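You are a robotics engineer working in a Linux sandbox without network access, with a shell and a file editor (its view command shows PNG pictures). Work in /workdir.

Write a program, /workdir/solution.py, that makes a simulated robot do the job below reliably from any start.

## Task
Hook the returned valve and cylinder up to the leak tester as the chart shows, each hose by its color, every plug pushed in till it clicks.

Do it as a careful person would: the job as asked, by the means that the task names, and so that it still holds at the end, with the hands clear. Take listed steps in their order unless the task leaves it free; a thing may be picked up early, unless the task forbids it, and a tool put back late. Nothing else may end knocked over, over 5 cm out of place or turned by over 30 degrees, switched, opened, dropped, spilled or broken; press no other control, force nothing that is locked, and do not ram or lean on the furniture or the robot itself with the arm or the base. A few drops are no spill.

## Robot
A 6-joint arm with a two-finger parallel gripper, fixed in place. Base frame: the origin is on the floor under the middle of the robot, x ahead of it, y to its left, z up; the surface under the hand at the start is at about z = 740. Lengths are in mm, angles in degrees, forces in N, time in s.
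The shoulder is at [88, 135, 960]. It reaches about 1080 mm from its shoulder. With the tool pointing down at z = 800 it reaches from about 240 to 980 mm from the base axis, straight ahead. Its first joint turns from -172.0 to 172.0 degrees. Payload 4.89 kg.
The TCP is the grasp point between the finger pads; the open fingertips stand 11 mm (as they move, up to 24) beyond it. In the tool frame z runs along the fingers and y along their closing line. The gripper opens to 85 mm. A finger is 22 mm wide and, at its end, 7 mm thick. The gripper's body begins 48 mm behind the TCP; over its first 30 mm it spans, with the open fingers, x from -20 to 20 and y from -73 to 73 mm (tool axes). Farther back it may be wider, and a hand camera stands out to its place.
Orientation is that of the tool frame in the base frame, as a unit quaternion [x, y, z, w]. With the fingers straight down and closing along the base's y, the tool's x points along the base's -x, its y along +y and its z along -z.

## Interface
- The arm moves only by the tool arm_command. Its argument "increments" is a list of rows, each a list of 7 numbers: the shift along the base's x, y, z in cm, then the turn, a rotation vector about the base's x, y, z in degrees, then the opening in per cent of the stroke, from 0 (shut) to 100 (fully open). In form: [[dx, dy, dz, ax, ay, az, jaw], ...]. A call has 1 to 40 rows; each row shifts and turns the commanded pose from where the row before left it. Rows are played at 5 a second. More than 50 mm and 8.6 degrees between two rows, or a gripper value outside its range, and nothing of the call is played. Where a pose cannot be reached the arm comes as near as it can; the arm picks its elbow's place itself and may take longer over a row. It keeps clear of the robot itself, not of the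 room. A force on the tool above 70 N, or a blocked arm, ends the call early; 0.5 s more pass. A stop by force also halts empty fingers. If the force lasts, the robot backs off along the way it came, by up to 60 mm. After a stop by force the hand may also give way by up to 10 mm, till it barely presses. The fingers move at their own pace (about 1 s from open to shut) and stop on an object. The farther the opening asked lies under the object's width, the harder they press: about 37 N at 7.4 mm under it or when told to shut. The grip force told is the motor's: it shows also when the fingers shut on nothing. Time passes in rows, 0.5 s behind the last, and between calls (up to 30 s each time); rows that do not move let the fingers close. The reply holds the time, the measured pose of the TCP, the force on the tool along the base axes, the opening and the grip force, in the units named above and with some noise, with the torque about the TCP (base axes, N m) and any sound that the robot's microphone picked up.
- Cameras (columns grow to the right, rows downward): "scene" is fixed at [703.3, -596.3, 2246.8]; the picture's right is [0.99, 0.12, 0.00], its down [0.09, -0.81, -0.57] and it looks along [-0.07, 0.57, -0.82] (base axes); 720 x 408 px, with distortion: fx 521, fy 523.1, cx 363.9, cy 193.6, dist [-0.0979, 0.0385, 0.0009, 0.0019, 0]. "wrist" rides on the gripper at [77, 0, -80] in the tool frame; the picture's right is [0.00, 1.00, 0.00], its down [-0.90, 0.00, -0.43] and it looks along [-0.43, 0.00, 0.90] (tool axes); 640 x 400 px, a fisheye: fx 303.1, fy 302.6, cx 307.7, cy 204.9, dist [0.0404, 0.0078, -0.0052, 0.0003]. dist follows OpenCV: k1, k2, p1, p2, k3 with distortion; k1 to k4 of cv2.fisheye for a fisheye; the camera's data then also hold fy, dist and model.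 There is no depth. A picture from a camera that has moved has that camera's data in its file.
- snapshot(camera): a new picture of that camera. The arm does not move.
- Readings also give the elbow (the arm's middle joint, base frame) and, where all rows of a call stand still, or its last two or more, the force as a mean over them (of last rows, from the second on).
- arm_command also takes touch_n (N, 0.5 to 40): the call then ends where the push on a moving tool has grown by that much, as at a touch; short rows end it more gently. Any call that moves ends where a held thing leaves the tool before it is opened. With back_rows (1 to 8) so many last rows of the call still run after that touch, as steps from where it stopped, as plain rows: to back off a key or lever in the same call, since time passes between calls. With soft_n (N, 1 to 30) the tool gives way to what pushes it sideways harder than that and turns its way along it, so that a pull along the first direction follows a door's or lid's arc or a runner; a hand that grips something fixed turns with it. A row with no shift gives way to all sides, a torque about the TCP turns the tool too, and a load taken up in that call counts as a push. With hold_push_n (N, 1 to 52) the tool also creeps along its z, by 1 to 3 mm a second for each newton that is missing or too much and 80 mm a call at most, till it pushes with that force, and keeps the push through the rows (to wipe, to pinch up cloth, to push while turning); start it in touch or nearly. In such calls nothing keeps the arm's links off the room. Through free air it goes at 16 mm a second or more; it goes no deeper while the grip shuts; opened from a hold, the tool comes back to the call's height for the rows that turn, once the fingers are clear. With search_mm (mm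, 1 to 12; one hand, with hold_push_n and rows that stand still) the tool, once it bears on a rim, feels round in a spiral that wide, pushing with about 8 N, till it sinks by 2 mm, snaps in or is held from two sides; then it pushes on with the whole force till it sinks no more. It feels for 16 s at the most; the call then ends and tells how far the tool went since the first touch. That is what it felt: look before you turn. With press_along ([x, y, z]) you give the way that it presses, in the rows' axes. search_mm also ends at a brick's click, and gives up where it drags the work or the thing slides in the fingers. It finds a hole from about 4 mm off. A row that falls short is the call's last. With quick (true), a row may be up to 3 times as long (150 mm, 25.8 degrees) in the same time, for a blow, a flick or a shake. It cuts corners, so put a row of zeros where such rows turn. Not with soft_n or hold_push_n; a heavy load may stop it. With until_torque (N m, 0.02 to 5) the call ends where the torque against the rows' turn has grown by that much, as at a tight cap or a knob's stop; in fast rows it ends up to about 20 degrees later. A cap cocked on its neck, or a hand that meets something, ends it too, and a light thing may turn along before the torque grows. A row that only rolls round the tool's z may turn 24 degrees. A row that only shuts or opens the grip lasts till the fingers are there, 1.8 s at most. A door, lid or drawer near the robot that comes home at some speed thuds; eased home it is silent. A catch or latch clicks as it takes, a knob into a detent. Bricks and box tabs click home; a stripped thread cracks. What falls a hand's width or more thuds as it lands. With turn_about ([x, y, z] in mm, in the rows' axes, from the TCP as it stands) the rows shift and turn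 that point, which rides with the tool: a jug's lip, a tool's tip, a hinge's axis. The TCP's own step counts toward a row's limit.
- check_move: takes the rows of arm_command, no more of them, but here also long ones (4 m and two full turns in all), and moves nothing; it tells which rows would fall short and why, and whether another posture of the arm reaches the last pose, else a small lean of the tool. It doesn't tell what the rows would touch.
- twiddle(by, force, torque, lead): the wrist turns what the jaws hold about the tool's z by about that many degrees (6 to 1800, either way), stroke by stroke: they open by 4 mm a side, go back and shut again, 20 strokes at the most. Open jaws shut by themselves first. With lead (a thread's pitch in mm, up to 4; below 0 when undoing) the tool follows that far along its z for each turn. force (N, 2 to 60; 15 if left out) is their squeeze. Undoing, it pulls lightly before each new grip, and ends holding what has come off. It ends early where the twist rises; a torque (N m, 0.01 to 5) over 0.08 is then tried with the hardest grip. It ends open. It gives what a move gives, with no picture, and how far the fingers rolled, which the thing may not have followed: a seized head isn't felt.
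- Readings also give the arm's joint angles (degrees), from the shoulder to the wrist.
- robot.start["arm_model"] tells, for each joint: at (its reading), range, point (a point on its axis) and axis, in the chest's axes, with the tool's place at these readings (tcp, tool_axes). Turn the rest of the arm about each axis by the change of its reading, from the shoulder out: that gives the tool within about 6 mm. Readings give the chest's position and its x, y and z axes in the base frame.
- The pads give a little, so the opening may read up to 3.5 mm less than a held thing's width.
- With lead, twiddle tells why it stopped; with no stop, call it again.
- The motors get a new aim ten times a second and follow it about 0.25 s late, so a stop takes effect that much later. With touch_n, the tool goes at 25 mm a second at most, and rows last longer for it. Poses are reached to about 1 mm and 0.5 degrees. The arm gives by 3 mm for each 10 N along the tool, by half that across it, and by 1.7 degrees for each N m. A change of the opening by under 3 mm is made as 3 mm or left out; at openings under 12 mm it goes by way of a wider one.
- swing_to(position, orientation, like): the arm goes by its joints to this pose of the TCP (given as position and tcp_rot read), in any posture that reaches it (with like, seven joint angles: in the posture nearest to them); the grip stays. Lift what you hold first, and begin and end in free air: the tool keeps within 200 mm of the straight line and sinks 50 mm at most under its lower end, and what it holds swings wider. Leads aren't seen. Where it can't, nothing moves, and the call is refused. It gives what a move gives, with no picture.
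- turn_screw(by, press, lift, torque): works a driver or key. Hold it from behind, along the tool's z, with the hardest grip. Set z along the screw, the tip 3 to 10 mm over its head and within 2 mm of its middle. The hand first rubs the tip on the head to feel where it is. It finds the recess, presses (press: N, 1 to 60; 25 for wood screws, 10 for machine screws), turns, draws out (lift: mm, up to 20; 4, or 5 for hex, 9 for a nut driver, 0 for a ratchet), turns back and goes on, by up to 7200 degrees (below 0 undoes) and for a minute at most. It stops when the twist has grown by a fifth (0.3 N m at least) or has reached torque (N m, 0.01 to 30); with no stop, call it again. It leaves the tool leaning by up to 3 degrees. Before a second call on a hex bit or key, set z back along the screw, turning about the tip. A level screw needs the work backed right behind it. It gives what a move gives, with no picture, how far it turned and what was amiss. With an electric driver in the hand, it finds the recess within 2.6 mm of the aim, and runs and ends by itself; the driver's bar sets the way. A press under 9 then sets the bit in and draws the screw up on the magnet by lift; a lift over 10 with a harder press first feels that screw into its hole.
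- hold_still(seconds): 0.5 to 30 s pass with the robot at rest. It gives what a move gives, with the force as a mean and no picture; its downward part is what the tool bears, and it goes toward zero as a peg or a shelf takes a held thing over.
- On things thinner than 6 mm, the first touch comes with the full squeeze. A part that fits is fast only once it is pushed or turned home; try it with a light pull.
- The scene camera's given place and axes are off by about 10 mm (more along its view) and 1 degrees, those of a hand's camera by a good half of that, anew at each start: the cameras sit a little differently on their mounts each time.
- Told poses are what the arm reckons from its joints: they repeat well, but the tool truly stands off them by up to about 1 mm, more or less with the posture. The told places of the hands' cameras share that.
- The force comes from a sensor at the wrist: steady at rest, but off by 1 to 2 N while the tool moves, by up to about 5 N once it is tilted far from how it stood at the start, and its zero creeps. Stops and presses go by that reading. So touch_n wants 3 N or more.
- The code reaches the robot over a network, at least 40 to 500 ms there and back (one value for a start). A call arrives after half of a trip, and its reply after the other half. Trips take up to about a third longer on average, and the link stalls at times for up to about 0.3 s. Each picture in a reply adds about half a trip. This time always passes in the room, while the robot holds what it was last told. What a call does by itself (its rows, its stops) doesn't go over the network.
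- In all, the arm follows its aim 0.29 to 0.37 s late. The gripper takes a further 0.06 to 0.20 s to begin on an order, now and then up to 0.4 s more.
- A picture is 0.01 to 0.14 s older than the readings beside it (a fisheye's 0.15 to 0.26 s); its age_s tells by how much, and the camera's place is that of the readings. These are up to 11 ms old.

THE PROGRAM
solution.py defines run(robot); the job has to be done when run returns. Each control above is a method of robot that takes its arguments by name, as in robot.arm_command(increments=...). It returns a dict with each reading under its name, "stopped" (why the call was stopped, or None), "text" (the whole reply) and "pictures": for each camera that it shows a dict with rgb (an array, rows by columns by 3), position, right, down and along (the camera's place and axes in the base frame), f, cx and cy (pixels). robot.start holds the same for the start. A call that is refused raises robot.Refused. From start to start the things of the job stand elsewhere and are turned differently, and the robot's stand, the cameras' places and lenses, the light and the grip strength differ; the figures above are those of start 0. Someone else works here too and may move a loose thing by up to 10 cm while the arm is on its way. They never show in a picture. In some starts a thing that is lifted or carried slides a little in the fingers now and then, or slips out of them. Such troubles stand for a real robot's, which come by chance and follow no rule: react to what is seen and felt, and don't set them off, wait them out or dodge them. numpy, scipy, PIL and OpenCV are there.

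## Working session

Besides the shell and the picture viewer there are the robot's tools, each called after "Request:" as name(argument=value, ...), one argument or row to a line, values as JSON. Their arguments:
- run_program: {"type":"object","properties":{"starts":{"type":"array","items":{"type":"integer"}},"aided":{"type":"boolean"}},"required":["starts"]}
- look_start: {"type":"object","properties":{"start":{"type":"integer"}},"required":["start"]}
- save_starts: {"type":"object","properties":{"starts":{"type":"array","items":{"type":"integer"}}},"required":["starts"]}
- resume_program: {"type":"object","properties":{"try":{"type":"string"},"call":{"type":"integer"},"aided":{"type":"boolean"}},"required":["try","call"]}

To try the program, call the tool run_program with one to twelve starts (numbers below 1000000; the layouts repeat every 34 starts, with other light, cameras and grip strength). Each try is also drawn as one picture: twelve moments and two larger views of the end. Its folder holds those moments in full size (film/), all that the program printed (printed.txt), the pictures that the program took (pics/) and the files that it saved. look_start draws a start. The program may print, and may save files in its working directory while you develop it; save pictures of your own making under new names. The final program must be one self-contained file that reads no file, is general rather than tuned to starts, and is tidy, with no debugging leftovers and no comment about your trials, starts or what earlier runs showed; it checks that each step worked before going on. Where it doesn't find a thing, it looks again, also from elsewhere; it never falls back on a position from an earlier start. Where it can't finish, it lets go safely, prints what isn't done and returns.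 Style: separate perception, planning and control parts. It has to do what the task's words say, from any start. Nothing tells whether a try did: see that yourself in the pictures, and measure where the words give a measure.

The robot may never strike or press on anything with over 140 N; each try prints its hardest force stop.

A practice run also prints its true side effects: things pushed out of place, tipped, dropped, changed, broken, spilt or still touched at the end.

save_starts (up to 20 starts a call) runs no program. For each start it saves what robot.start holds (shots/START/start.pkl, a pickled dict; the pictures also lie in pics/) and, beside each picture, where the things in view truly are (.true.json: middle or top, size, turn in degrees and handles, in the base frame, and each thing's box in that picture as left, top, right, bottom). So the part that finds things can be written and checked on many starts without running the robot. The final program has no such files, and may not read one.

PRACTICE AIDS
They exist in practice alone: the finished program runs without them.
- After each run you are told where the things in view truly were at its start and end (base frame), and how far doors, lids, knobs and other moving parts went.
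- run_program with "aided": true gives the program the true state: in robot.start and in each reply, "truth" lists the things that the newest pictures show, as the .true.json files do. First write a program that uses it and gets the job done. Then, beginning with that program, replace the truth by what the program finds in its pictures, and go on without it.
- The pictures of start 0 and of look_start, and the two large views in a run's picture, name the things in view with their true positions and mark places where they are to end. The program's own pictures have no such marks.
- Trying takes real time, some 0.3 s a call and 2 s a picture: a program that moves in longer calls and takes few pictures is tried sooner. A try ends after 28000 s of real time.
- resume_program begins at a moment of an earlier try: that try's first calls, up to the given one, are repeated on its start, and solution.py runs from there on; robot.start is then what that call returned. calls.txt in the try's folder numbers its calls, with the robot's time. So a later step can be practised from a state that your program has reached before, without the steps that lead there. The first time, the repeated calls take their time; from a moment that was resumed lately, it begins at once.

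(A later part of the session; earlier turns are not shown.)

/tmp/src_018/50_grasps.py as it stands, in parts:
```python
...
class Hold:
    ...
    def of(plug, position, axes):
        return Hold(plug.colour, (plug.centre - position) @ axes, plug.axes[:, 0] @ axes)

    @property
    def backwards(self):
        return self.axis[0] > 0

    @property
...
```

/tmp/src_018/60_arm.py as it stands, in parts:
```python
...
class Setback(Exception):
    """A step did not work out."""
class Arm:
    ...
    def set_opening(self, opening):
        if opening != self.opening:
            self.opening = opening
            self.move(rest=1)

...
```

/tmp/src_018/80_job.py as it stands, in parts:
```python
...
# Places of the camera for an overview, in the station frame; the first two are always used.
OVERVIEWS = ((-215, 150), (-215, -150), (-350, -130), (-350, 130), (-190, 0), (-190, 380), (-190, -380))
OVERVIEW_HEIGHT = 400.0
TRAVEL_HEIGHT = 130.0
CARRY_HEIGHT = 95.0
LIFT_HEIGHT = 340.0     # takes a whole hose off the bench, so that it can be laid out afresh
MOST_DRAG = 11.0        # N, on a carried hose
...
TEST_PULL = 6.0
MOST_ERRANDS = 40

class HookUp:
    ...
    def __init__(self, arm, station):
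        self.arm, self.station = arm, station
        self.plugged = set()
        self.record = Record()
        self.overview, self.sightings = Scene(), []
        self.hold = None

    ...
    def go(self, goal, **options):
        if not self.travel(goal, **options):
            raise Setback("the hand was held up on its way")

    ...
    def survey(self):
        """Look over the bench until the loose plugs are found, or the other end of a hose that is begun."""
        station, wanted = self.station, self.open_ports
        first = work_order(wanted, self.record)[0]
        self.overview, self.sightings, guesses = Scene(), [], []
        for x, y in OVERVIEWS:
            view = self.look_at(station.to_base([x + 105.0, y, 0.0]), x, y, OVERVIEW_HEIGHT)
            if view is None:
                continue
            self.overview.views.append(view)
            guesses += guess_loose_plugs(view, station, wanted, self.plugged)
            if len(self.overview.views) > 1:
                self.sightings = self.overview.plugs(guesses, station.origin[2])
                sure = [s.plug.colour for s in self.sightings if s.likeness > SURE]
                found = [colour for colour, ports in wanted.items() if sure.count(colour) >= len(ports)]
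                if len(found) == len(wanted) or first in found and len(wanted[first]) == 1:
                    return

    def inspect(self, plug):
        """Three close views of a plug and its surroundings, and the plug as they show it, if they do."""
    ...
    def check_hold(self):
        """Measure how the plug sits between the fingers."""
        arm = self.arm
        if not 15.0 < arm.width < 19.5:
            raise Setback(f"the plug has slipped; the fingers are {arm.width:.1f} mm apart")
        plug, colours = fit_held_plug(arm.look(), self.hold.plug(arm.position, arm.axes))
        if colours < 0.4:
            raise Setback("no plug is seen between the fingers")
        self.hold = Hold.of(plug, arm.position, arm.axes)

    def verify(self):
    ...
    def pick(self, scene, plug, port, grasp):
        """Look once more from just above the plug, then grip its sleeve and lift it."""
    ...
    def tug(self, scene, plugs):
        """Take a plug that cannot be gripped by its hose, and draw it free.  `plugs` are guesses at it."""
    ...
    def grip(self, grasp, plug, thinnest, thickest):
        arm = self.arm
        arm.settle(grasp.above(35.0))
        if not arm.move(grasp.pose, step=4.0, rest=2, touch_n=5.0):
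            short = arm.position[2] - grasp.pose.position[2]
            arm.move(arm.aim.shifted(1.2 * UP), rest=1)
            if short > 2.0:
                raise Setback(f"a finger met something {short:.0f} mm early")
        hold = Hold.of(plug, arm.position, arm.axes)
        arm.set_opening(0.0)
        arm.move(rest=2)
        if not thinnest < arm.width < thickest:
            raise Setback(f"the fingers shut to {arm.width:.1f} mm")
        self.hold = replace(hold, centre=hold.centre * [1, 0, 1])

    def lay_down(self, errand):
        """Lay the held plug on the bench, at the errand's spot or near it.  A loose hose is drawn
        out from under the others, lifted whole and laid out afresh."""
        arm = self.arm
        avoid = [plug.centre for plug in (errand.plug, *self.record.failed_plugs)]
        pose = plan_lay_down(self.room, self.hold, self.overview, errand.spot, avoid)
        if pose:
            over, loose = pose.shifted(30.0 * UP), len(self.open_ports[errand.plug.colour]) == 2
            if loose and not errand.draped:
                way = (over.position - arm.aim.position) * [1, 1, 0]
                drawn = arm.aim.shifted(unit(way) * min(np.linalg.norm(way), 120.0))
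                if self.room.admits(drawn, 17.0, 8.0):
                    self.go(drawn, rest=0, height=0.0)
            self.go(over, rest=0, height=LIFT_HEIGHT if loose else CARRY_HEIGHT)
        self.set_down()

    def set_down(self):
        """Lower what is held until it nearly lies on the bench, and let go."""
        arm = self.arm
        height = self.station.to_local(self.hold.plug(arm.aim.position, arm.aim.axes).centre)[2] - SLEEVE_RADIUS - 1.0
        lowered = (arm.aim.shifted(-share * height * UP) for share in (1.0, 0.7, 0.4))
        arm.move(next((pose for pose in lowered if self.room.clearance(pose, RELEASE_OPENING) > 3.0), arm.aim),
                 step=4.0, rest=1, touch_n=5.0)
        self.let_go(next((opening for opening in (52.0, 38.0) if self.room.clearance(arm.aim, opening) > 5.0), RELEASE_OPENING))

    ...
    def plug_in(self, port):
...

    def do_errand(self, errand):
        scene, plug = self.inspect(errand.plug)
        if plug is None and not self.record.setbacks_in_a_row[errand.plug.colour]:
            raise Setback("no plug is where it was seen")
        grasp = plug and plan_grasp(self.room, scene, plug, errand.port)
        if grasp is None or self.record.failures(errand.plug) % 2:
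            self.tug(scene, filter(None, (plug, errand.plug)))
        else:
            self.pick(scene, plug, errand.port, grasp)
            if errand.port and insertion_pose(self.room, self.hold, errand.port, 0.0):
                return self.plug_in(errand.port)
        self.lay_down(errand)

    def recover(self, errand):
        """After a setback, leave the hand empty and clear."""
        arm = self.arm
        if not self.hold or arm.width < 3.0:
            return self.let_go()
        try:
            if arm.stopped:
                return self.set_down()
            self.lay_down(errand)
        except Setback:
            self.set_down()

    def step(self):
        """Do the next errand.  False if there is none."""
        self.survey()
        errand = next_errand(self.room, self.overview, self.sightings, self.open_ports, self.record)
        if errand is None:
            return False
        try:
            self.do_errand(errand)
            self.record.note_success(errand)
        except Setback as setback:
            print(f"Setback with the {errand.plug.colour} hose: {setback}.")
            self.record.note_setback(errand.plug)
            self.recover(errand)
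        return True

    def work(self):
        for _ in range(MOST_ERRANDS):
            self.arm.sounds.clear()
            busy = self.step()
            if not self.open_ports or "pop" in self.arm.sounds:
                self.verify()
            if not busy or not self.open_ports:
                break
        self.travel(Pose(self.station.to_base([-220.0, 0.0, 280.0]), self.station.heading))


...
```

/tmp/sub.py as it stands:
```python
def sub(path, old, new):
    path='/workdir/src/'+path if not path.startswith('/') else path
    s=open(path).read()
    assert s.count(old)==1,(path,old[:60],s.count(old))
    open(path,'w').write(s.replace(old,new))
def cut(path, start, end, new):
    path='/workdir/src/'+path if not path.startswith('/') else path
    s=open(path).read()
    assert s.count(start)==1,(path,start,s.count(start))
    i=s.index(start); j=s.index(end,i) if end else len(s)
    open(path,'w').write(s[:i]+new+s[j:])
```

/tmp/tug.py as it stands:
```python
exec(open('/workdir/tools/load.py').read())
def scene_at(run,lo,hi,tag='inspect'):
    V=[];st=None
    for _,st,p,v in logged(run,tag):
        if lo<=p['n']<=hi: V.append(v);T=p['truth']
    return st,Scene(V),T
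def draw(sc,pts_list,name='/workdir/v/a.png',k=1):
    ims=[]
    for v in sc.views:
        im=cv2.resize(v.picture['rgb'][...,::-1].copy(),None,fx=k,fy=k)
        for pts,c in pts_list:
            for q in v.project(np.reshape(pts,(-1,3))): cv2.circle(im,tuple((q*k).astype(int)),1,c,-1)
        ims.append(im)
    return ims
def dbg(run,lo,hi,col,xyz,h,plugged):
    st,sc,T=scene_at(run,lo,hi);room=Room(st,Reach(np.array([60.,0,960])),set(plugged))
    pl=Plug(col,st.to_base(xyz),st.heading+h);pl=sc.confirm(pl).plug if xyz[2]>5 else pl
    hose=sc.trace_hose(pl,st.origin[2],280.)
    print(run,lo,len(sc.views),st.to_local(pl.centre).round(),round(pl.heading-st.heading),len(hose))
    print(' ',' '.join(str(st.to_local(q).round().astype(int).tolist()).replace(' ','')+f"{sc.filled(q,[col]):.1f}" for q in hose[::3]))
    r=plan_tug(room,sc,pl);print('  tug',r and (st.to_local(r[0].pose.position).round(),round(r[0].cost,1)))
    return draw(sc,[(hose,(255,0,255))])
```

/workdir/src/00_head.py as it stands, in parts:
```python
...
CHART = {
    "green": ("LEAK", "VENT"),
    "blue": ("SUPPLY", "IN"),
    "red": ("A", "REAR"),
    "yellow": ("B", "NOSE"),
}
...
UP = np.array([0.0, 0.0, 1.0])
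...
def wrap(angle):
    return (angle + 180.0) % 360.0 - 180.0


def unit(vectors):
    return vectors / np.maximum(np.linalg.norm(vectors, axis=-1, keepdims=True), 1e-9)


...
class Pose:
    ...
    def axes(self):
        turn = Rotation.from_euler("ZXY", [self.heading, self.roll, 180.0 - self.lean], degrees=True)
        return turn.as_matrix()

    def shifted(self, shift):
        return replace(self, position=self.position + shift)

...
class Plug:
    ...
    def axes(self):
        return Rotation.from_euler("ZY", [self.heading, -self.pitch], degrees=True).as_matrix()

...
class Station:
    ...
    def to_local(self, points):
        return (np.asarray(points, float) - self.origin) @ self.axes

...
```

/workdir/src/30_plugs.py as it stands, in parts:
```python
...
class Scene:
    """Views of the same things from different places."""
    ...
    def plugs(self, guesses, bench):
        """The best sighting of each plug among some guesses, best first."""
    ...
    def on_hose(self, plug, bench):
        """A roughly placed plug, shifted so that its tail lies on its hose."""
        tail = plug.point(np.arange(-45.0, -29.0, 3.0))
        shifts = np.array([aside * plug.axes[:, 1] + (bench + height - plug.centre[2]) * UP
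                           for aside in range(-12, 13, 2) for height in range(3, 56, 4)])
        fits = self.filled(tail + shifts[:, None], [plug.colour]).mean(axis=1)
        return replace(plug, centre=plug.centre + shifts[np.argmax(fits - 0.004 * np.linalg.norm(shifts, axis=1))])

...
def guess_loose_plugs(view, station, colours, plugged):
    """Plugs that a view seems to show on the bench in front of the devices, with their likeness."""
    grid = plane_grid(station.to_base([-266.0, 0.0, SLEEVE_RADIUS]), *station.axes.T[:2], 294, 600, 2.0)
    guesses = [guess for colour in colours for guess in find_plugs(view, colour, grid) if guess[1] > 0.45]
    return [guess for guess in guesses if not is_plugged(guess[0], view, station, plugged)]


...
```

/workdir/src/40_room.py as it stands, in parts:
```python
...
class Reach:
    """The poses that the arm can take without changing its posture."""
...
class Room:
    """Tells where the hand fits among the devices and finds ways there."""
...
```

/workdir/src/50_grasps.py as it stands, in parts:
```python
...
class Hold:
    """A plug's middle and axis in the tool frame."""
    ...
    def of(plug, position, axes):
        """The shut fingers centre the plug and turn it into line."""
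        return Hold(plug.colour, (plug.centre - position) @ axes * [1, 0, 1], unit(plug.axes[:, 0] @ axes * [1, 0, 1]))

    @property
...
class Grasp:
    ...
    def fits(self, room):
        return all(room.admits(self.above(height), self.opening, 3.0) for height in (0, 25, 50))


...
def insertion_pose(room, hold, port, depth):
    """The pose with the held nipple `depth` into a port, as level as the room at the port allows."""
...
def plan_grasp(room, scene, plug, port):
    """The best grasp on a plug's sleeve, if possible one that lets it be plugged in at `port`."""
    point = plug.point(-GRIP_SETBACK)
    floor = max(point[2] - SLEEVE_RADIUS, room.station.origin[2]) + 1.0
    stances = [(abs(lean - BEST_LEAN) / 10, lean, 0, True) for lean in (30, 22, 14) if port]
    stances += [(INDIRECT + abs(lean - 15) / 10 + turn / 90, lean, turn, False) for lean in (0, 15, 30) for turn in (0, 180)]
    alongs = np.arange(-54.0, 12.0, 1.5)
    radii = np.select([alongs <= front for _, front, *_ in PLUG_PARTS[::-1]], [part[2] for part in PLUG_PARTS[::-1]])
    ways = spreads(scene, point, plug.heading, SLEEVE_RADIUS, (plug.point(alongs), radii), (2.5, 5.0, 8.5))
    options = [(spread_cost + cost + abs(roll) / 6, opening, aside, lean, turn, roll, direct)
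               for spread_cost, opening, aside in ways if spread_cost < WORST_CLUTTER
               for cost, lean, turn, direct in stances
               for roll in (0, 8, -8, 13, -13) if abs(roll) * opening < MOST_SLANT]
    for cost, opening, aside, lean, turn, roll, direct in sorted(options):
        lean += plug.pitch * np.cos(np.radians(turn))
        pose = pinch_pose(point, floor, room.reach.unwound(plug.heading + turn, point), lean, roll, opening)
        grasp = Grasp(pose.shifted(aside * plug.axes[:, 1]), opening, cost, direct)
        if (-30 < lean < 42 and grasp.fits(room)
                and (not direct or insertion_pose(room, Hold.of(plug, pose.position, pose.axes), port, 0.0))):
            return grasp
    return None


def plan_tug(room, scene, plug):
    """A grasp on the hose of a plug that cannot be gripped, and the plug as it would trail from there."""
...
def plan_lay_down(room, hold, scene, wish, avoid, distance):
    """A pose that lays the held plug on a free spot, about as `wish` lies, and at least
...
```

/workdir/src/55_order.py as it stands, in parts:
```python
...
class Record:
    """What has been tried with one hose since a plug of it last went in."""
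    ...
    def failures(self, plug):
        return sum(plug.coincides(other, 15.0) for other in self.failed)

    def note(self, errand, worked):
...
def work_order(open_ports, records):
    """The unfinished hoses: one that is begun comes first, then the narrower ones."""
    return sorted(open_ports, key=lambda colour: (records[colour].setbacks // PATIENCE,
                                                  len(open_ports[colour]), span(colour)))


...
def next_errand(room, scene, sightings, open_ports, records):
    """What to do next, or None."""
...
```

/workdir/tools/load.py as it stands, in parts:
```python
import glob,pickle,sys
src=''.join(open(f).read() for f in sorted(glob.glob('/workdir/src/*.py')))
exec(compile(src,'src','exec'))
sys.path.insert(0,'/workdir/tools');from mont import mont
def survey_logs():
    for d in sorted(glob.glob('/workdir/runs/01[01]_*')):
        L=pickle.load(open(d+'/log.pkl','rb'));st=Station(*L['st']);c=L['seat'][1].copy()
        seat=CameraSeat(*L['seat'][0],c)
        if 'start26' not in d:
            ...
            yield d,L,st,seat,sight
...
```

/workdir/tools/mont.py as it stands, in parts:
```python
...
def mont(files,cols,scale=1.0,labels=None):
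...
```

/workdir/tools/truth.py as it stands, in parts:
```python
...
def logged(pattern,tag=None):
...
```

```bash
cd /workdir; cat > /tmp/e1.py <<'EOF'
exec(open('/tmp/sub.py').read())
sub('50_grasps.py','''        """The shut fingers centre the plug and turn it into line."""
        return Hold(plug.colour, (plug.centre - position) @ axes * [1, 0, 1], unit(plug.axes[:, 0] @ axes * [1, 0, 1]))
''','''        return Hold(plug.colour, (plug.centre - position) @ axes, plug.axes[:, 0] @ axes)

    def centred(self):
        """As the shutting fingers leave it: midway between them and in line with their pads."""
        return Hold(self.colour, self.centre * [1, 0, 1], unit(self.axis * [1, 0, 1]))
''')
sub('50_grasps.py','''        if (-30 < lean < 42 and grasp.fits(room)
                and (not direct or insertion_pose(room, Hold.of(plug, pose.position, pose.axes), port, 0.0))):
            return grasp
''','''        hold = Hold.of(plug, pose.position, pose.axes).centred()
        if -30 < lean < 42 and grasp.fits(room) and (not direct or insertion_pose(room, hold, port, 0.0)):
            return grasp
''')
sub('80_job.py','''        hold = Hold.of(plug, arm.position, arm.axes)
        arm.set_opening(0.0)''','''        hold = Hold.of(plug, arm.position, arm.axes).centred()
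        arm.set_opening(0.0)''')
sub('80_job.py','''        self.hold = replace(hold, centre=hold.centre * [1, 0, 1])
''','''        self.hold = hold
''')
sub('80_job.py','''OVERVIEWS = ((-215, 150), (-215, -150), (-350, -130), (-350, 130), (-190, 0), (-190, 380), (-190, -380))
''','''OVERVIEWS = ((-215, 150), (-215, -150), (-350, -130), (-350, 130), (-190, 0), (-190, 380), (-190, -380),
             (-440, -200), (-440, 200))
''')
sub('80_job.py','''LIFT_HEIGHT = 340.0     # takes a whole hose off the bench, so that it can be laid out afresh''',
'''LIFT_HEIGHT = 340.0     # takes a whole hose off the devices''')
sub('80_job.py','MOST_ERRANDS = 40','MOST_ERRANDS = 70')
sub('80_job.py','''        self.record = Record()
''','''        self.records = {colour: Record() for colour in CHART}
''')
sub('80_job.py','''        first = work_order(wanted, self.record)[0]
''','''        first = work_order(wanted, self.records)[0]
        fewest = 4 if self.records[first].setbacks > 1 else 2
''')
sub('80_job.py','if len(self.overview.views) > 1:','if len(self.overview.views) >= fewest:')
cut('80_job.py','    def lay_down(self, errand):','    def set_down(self):','''    def lay_down(self, errand, distance=45.0):
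        """Lay the held plug on the bench, at the errand's spot or near it, but `distance` away
        from where it lay and from where it was of no use before."""
        unfit = self.records[errand.plug.colour].unfit
        pose = plan_lay_down(self.room, self.hold, self.overview, errand.spot,
                             [errand.plug.centre, *unfit], distance + 25.0 * min(len(unfit), 4))
        if pose:
            self.go(pose.shifted(30.0 * UP), rest=0, height=LIFT_HEIGHT if errand.draped else CARRY_HEIGHT)
        self.set_down()

''')
cut('80_job.py','    def do_errand(self, errand):','    def recover(self, errand):','''    def do_errand(self, errand):
        record = self.records[errand.plug.colour]
        scene, plug = self.inspect(errand.plug)
        if plug is None and not record.setbacks:
            raise Setback("no plug is where it was seen")
        grasp = plug and plan_grasp(self.room, scene, plug, errand.port)
        if grasp is None or record.failures(errand.plug) % 2:
            self.tug(scene, filter(None, (plug, scene.on_hose(errand.plug, self.station.origin[2]))))
            return self.lay_down(errand, 70.0)
        self.pick(scene, plug, errand.port, grasp)
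        if errand.port and insertion_pose(self.room, self.hold, errand.port, 0.0):
            return self.plug_in(errand.port)
        return self.lay_down(errand)

''')
cut('80_job.py','    def step(self):','    def work(self):','''    def step(self):
        """Do the next errand.  False if there is none."""
        self.survey()
        errand = next_errand(self.room, self.overview, self.sightings, self.open_ports, self.records)
        if errand is None:
            return False
        colour, worked = errand.plug.colour, True
        try:
            self.do_errand(errand)
        except Setback as setback:
            print(f"Setback with the {colour} hose: {setback}.")
            worked = False
            self.recover(errand)
        if errand.port in self.plugged:
            self.records[colour] = Record()
        else:
            self.records[colour].note(errand, worked)
        return True

''')
EOF
python3 /tmp/e1.py && ./build.sh && diff /tmp/src_018/55_order.py src/55_order.py | head -150; cat tools/truth.py
```

```text
5,6c5,7
< # A connected hose arches out over the bench.  So the hoses with the wider spans are first laid
< # out beyond those arches, and are connected over them last.  Places are x in the station frame.
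---
> # A connected hose arches out over the bench.  So the hoses with the wider spans are first drawn
> # out beyond those arches, and are connected over them last.  Places are x in the station frame;
> # the two plugs of a loose hose are laid in a near and a far lane, so that they do not cross.
8,10c9,11
< PARKING = -320.0
< STAGING = -120.0
< MOST_SHIFTS = 3
---
> WAITING_LANES = (-300.0, -375.0)
> WORKING_LANES = (-110.0, -200.0)
> MOST_SHIFTS = 4
20a22
>     drawback: float = 0.0
24c26
<     """What has been tried."""
---
>     """What has been tried with one hose since a plug of it last went in."""
27,29c29,32
<         self.failed_plugs = []
<         self.setbacks_in_a_row = dict.fromkeys(CHART, 0)
<         self.shifts = dict.fromkeys(CHART, 0)
---
>         self.failed = []        # plugs whose errands failed
>         self.unfit = []         # places from which a plug could not be taken to its port
>         self.setbacks = 0       # in a row
>         self.shifts = 0
32c35
<         return sum(plug.coincides(other, 15.0) for other in self.failed_plugs)
---
>         return sum(plug.coincides(other, 15.0) for other in self.failed)
34,40c37,44
<     def note_setback(self, plug):
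<         self.failed_plugs.append(plug)
<         self.setbacks_in_a_row[plug.colour] += 1
< 
<     def note_success(self, errand):
<         self.setbacks_in_a_row[errand.plug.colour] = 0
<         self.shifts[errand.plug.colour] += errand.port is None
---
>     def note(self, errand, worked):
>         self.setbacks = 0 if worked else self.setbacks + 1
>         if not worked:
>             self.failed.append(errand.plug)
>         if errand.port:
>             self.unfit.append(errand.plug.centre)
>         else:
>             self.shifts += worked
54c58
< def work_order(open_ports, record):
---
> def work_order(open_ports, records):
56c60
<     return sorted(open_ports, key=lambda colour: (record.setbacks_in_a_row[colour] // PATIENCE,
---
>     return sorted(open_ports, key=lambda colour: (records[colour].setbacks // PATIENCE,
66,67c70,73
<     """Where to lay out a loose hose: along the row, with its plugs towards the middle.
<     Its other plug will land on the side where it lies now."""
---
>     """Where to lay a plug of a loose hose, and what speaks against moving it there.
> 
>     The hose is laid along the row with its plugs towards the middle.  In the working lanes it is
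>     backed up and slanted, so that its loop draws the other plug away from the devices."""
69,72c75,82
<     x = PARKING if any(arches_over(plug.colour, other) for other in CHART) else STAGING
<     if partner is None or side * (partner.centre - plug.centre) @ plug.axes[:, 1] > 0:
<         x -= 60.0
<     return lying(station, plug.colour, x, 80.0 * side, -90.0 * side)
---
>     waits = any(arches_over(plug.colour, other) for other in CHART)
>     near, far = WAITING_LANES if waits else WORKING_LANES
>     other_x, other_y, _ = station.to_local((partner or plug).centre)
>     inner = partner is not None and side * (partner.centre - plug.centre) @ plug.axes[:, 1] < 0
>     x = near if inner and other_x < near - 45.0 else far
>     y, turn = (100.0, -90.0) if waits else (np.clip(side * other_y + 45.0, 120.0, 230.0), -65.0)
>     crosses, is_there = inner and x == far, station.to_local(plug.centre)[0] < x + 30.0
>     return lying(station, plug.colour, x, side * y, side * turn), 9.0 * crosses + 15.0 * is_there
78c88,89
<     return lying(station, plug.colour, np.clip(x, -350.0, -130.0), y, np.clip(wrap(plug.heading - station.heading), -95, 95))
---
>     turn = np.clip(wrap(plug.heading - station.heading), -110.0, 110.0)
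>     return lying(station, plug.colour, np.clip(x, -350.0, -130.0), y, turn)
81c92
< def choose_port(station, plug, partner):
---
> def choose_port(plug, partner):
109a121
>         spot, drawback = berth(station, plug, partner)
111,112c123
<         port = None if shift else choose_port(station, plug, partner)
<         errands.append(Errand(plug, port, berth(station, plug, partner), draped))
---
>         errands.append(Errand(plug, None if shift else choose_port(plug, partner), spot, draped, drawback))
116,117c127,129
< def errand_of_hose(room, scene, sightings, colour, record, must_wait=False):
<     """The best thing to do with a hose, or None if it is not seen."""
---
> def second_errands(room, scene, plugs, colour, record):
>     """The same for a hose that is begun.  If its free plug is not seen or cannot be got at,
>     the hose is followed from its connected end instead, less far after each setback."""
119,123c131,144
<     ports = [port for port in CHART[colour] if port not in room.plugged]
<     own = [s for s in sightings if s.plug.colour == colour][:len(ports) + 1]
<     plugs, setbacks = [s.plug for s in own], record.setbacks_in_a_row[colour]
<     if len(ports) == 2:
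<         errands = first_errands(station, scene, plugs, record.shifts[colour] < MOST_SHIFTS, must_wait)
---
>     free, taken = sorted(CHART[colour], key=lambda port: port in room.plugged)
>     if not plugs or record.setbacks and record.setbacks % 2 == 0:
>         stand_in = scene.far_end(latched_plug(station, taken), station.origin[2], 35.0 * max(record.setbacks - 2, 0))
>         plugs = [stand_in] if stand_in else plugs
>     return [Errand(plug, free, resting_place(station, plug)) for plug in plugs]
> 
> 
> def errand_of_hose(room, scene, sightings, colour, record, must_wait=False):
>     """The best thing to do with a hose, or None if it is not seen.  Nearer plugs go in first."""
>     count = sum(port not in room.plugged for port in CHART[colour])
>     own = [s for s in sightings if s.plug.colour == colour][:count + 1]
>     plugs = [s.plug for s in own]
>     if count == 2:
>         errands = first_errands(room.station, scene, plugs, record.shifts < MOST_SHIFTS, must_wait)
125,130c146
<         if not own or setbacks and setbacks % 2 == 0:
<             start = latched_plug(station, next(port for port in CHART[colour] if port in room.plugged))
<             stand_in = scene.far_end(start, station.origin[2], 35.0 * max(setbacks - 2, 0))
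<             if stand_in:
<                 return Errand(stand_in, ports[0], resting_place(station, stand_in))
<         errands = [Errand(plug, ports[0], resting_place(station, plug)) for plug in plugs]
---
>         errands = second_errands(room, scene, plugs, colour, record)
135,139c151,158
<         doubt = 60 * max(0.7 - own[rank].likeness, 0) + 15 * (rank >= len(ports))
<         distance = -station.to_local(errand.plug.centre)[0] * (len(ports) - 1)
<         return (grasp.cost if grasp else 3 * INDIRECT) + doubt + distance / 14 + 12 * record.failures(errand.plug)
< 
<     return errands[min(range(len(errands)), key=cost)] if errands else None
---
>         doubt = 60 * max(0.7 - own[rank].likeness, 0) + 25 * (rank >= count) + 12 * record.failures(errand.plug)
>         distance = -room.station.to_local(errand.plug.centre)[0] * (count - 1)
>         drawback = 0.0 if grasp and grasp.direct else errand.drawback
>         return (grasp.cost if grasp else 3 * INDIRECT) + doubt + distance / 14 + drawback
> 
>     if len(errands) < 2:
>         return next(iter(errands), None)
>     return errands[min(range(len(errands)), key=cost)]
145c164
def truth_plugs(T):
    out=[]
    for t in T or []:
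        if 'plug' in t['name']:
            c=t['name'].split()[0];p=np.array(t['centre'])
            H=[np.array(h['corners']) for h in T if h['name']==c+' air hose']
            hd=np.nan
            if H:
                dd=abs(np.linalg.norm(H[0]-p,axis=1)-23)
                if dd.min()<3: hd=heading_of(p-H[0][np.argmin(dd)])
            out.append((c,p,hd,t['tilt']))
    return out
def overlay(view,plug,k=4,half=45):
    m=np.round(view.project(plug.centre)).astype(int)
    im=cv2.copyMakeBorder(view.picture['rgb'][...,::-1],200,200,200,200,0)
    m=np.clip(m,-100,700)
    im=cv2.resize(im[m[1]+200-half:m[1]+200+half,m[0]+200-half:m[0]+200+half],None,fx=k,fy=k,interpolation=cv2.INTER_CUBIC)
    rim=RIM@plug.axes.T
    for b,f,r,_ in PLUG_PARTS:
        pts=view.project(plug.point(np.array([b,f]))[:,None]+r*rim).reshape(-1,2)
        h=cv2.convexHull(((pts-m+half+.5)*k).astype(np.float32)).astype(np.int32)
        cv2.polylines(im,[h],True,(255,0,255),1,cv2.LINE_AA)
    return im
def logged(pattern,tag=None):
    import glob,pickle
    for d in sorted(glob.glob('/workdir/runs/'+pattern)):
        try: L=pickle.load(open(d+'/log.pkl','rb'))
        except Exception: continue
        st=Station(*L['st'])
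        for p in L['pics']:
            if tag is None or p['tag']==tag:
                pic=dict(p['picture']);pic['rgb']=cv2.imdecode(pic['rgb'],1)
                v=View(pic,p['position'],p['axes']);v.finger_row=v.project(p['tcp']+p['R']@[11,0,24])[1]
                yield d.split('/')[-1],st,p,v
def held_truth(p):
    G=p['tcp']+22*p['R'][:,2]
    T=truth_plugs(p['truth'])
    return min(T,key=lambda t:np.linalg.norm(t[1]-G)) if T else None
```

```bash
cd /workdir; cat > /tmp/t2.py <<'EOF'
exec(open('/tmp/tug.py').read())
import time
for run in ['018_start61','018_start80','018_start54','018_start44','018_start63','018_start37']:
    G=[];last=-9
    for name,st,p,v in logged(run,'survey'):
        if p['n']-last>3: G.append([])
        G[-1].append((p,v));last=p['n']
    g=G[0];sc=Scene([v for p,v in g]);t=time.time()
    room=Room(st,Reach(np.array([60.,0,960])),set())
    op={c:list(CHART[c]) for c in CHART}
    gs=[x for v in sc.views for x in guess_loose_plugs(v,st,op,set())]
    S=sc.plugs(gs,st.origin[2])
    rec={c:Record() for c in CHART}
    e=next_errand(room,sc,S,op,rec)
    f=lambda p:f"{p.colour[0]}{st.to_local(p.centre)[:2].round().tolist()}h{wrap(p.heading-st.heading):.0f}"
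    print(run,len(S),' '.join(f(s.plug) for s in S));print('   ',f(e.plug),e.port,f(e.spot),e.draped,e.drawback,round(time.time()-t,1))
    gr=plan_grasp(room,sc,e.plug,e.port)
    if gr:
        h=Hold.of(e.plug,gr.pose.position,gr.pose.axes).centred()
        P=plan_lay_down(room,h,sc,e.spot,[e.plug.centre],45.)
        print('   ',round(gr.cost,1),gr.opening,P and (st.to_local(P.position).round(),round(P.heading-st.heading)))
    print('   tug',(lambda r:r and round(r[0].cost,1))(plan_tug(room,sc,sc.on_hose(e.plug,st.origin[2]))))
EOF
python3 /tmp/t2.py; grep -n -A6 "\[6[34][0-9] " runs/018_start61/log.txt | cut -c1-220 | head -30
```

```text
018_start61 8 y[-196.0, -95.0]h101 y[-147.0, -80.0]h104 r[-21.0, -139.0]h71 r[-76.0, -123.0]h73 g[-197.0, 70.0]h-121 g[-153.0, 44.0]h-122 b[-211.0, -2.0]h-73 b[-260.0, -17.0]h-73
    y[-196.0, -95.0]h101 None y[-375.0, -100.0]h90 False 0.0 2.2
    6.0 34.0 (array([-375., -107.,   28.]), 90)
   tug 3.3
018_start80 8 y[-250.0, -138.0]h126 y[-208.0, -108.0]h125 r[-27.0, -176.0]h114 g[-150.0, 118.0]h-121 r[-74.0, -197.0]h114 g[-106.0, 92.0]h-122 b[-171.0, 5.0]h-90 b[-119.0, 6.0]h-93
    y[-250.0, -138.0]h126 None y[-375.0, -100.0]h90 False 0.0 2.0
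    6.0 34.0 (array([-375., -108.,   29.]), 90)
   tug 2.0
018_start54 8 y[-261.0, -21.0]h67 y[-214.0, -41.0]h67 r[-57.0, -128.0]h118 r[-12.0, -104.0]h118 g[-190.0, 104.0]h-72 b[-279.0, 55.0]h-96 g[-128.0, 131.0]h-69 b[-226.0, 52.0]h-97
    y[-261.0, -21.0]h67 None y[-375.0, -100.0]h90 False 0.0 2.1
    6.0 34.0 (array([-375., -108.,   28.]), 90)
   tug 2.0
018_start44 8 y[-205.0, -100.0]h116 y[-161.0, -75.0]h117 r[-64.0, -142.0]h103 r[-1.0, -153.0]h65 b[-157.0, 5.0]h-111 g[-39.0, 159.0]h-89 g[-90.0, 156.0]h-87 b[-108.0, -13.0]h-112
    y[-205.0, -100.0]h116 None y[-375.0, -100.0]h90 False 0.0 2.3
    6.0 34.0 (array([-375., -107.,   28.]), 90)
   tug 2.0
018_start63 8 y[-284.0, 9.0]h65 y[-237.0, -12.0]h65 r[-21.0, -150.0]h76 r[-73.0, -140.0]h79 g[-18.0, -39.0]h-123 g[-63.0, -12.0]h-122 b[-184.0, -5.0]h-64 b[-137.0, 17.0]h-64
    y[-284.0, 9.0]h65 None y[-375.0, -100.0]h90 False 0.0 1.7
    6.0 34.0 (array([-375., -107.,   28.]), 90)
   tug 3.1
018_start37 8 y[-176.0, -219.0]h60 y[-219.0, -190.0]h58 r[-76.0, -78.0]h110 r[-27.0, -62.0]h111 g[-99.0, 159.0]h-71 b[-143.0, -19.0]h-76 g[-51.0, 179.0]h-69 b[-93.0, -7.0]h-77
    y[-219.0, -190.0]h58 None y[-375.0, -100.0]h90 False 0.0 1.9
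    6.0 34.0 (array([-375., -108.,   30.]), 90)
   tug 2.0
128:[633 t1729] grip G(P[-81.3, -196.6, 34.9] h74 l12 r-15 o34.0 c5.8); yellow[-73.1, -190.9, 10.5] h74 p-17.5 err[1.2, 0.5, -0.5] tilt73; 15.00; 19.50
129:[637 t1737]     call: stopped in row 7: the force on the tool changed by None [-1.2, -0.5, 0.8]
130:[638 t1739]   !! grip a finger met something 17 mm early
131:[638 t1739]   !! do_errand a finger met something 17 mm early
132:[638 t1739] recover <yellow[-74.7, -190.7, 15.0] h86 p11.1 err[1.8, 1.9, 3.4] tilt73 L0 ->B c0 spot yellow[-130.0, -190.7, 9.5] h86 p0.0 err[-2.7, 57.1, -1.9] tilt73>
133:[643 t1750]    survey => 2 views, y[-74, -191]h86L0.73 y[-141, -297]h158L0.54
134:[643 t1750] do_errand <yellow[-74.5, -190.7, 15.0] h86 p11.0 err[1.8, 1.8, 3.4] tilt73 L0 ->B c0 spot yellow[-130.0, -190.7, 9.5] h86 p0.0 err[-2.4, 57.2, -1.9] tilt73>
135:[649 t1760]    inspect => yellow[-73.3, -190.6, 12.4] h78 p3.1 err[1.2, 0.7, 1.0] tilt73
136:[649 t1760] tug ; <filter object at 0x7fef22b1ebf0>
137:[649 t1760]   !! tug there is no room for the fingers at the plug or its hose
138:[649 t1760]   !! do_errand there is no room for the fingers at the plug or its hose
139:[649 t1760] recover <yellow[-74.5, -190.7, 15.0] h86 p11.0 err[1.8, 1.8, 3.4] tilt73 L0 ->B c0 spot yellow[-130.0, -190.7, 9.5] h86 p0.0 err[-2.4, 57.2, -1.9] tilt73>
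140-[654 t1772]    survey => 2 views, y[-75, -190]h86L0.73 y[-141, -298]h162L0.54
141-[654 t1772] do_errand <yellow[-185.6, -276.0, 40.9] h165 p0.0 err[87.4, 110.3, 29.6] tilt73 L0 ->B c0 spot yellow[-185.6, -276.0, 9.5] h95 p0.0 err[-73.9, 119.7, -1.9] tilt73>
142-[660 t1783]    inspect => None
143-[660 t1783] tug ; <filter object at 0x7fef22340f10>
144-[660 t1783]   !! tug there is no room for the fingers at the plug or its hose
145-[660 t1783]   !! do_errand there is no room for the fingers at the plug or its hose
```

```bash
cd /workdir; cat > /tmp/t3.py <<'EOF'
exec(open('/tmp/tug.py').read())
ims=dbg('018_start61',644,650,'yellow',[-73.3,-190.6,12.4],78,['LEAK','VENT','A','REAR','SUPPLY','IN','NOSE'])
cv2.imwrite('/workdir/v/a.png',mont(ims,3,0.8,['']*3))
EOF
python3 /tmp/t3.py; grep -n "tug" runs/018_start{61,80,54,44}/log.txt | grep '!!' | cut -c1-140
```

```text
018_start61 644 3 [ -73. -191.   11.] 74 56
  [-82,-223,20]1.0 [-85,-237,20]1.0 [-90,-251,24]0.9 [-99,-262,28]0.7 [-110,-272,29]1.0 [-121,-282,29]1.0 [-133,-291,25]1.0 [-145,-299,24]1.0 [-157,-308,20]1.0 [-168,-317,17]1.0 [-179,-327,13]1.0 [-192,-334,12]1.0 [-206,-338,8]1.0 [-220,-338,4]1.0 [-233,-331,3]0.9 [-240,-318,3]1.0 [-237,-304,3]1.0 [-227,-294,3]0.9 [-213,-291,3]1.0
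  tug (array([ -85., -235.,   33.]), np.float64(3.7))
runs/018_start61/log.txt:53:[332 t889]   !! tug there is no room for the fingers at the plug or its hose
runs/018_start61/log.txt:60:[353 t953]   !! tug there is no room for the fingers at the plug or its hose
runs/018_start61/log.txt:67:[374 t1015]   !! tug there is no room for the fingers at the plug or its hose
runs/018_start61/log.txt:74:[395 t1076]   !! tug there is no room for the fingers at the plug or its hose
runs/018_start61/log.txt:93:[502 t1350]   !! tug there is no room for the fingers at the plug or its hose
runs/018_start61/log.txt:137:[649 t1760]   !! tug there is no room for the fingers at the plug or its hose
runs/018_start61/log.txt:144:[660 t1783]   !! tug there is no room for the fingers at the plug or its hose
runs/018_start61/log.txt:151:[671 t1807]   !! tug there is no room for the fingers at the plug or its hose
runs/018_start61/log.txt:158:[682 t1829]   !! tug there is no room for the fingers at the plug or its hose
runs/018_start61/log.txt:165:[693 t1852]   !! tug there is no room for the fingers at the plug or its hose
runs/018_start61/log.txt:172:[704 t1875]   !! tug there is no room for the fingers at the plug or its hose
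runs/018_start61/log.txt:179:[715 t1898]   !! tug there is no room for the fingers at the plug or its hose
runs/018_start61/log.txt:186:[726 t1922]   !! tug there is no room for the fingers at the plug or its hose
runs/018_start61/log.txt:193:[737 t1946]   !! tug there is no room for the fingers at the plug or its hose
runs/018_start61/log.txt:200:[748 t1970]   !! tug there is no room for the fingers at the plug or its hose
```

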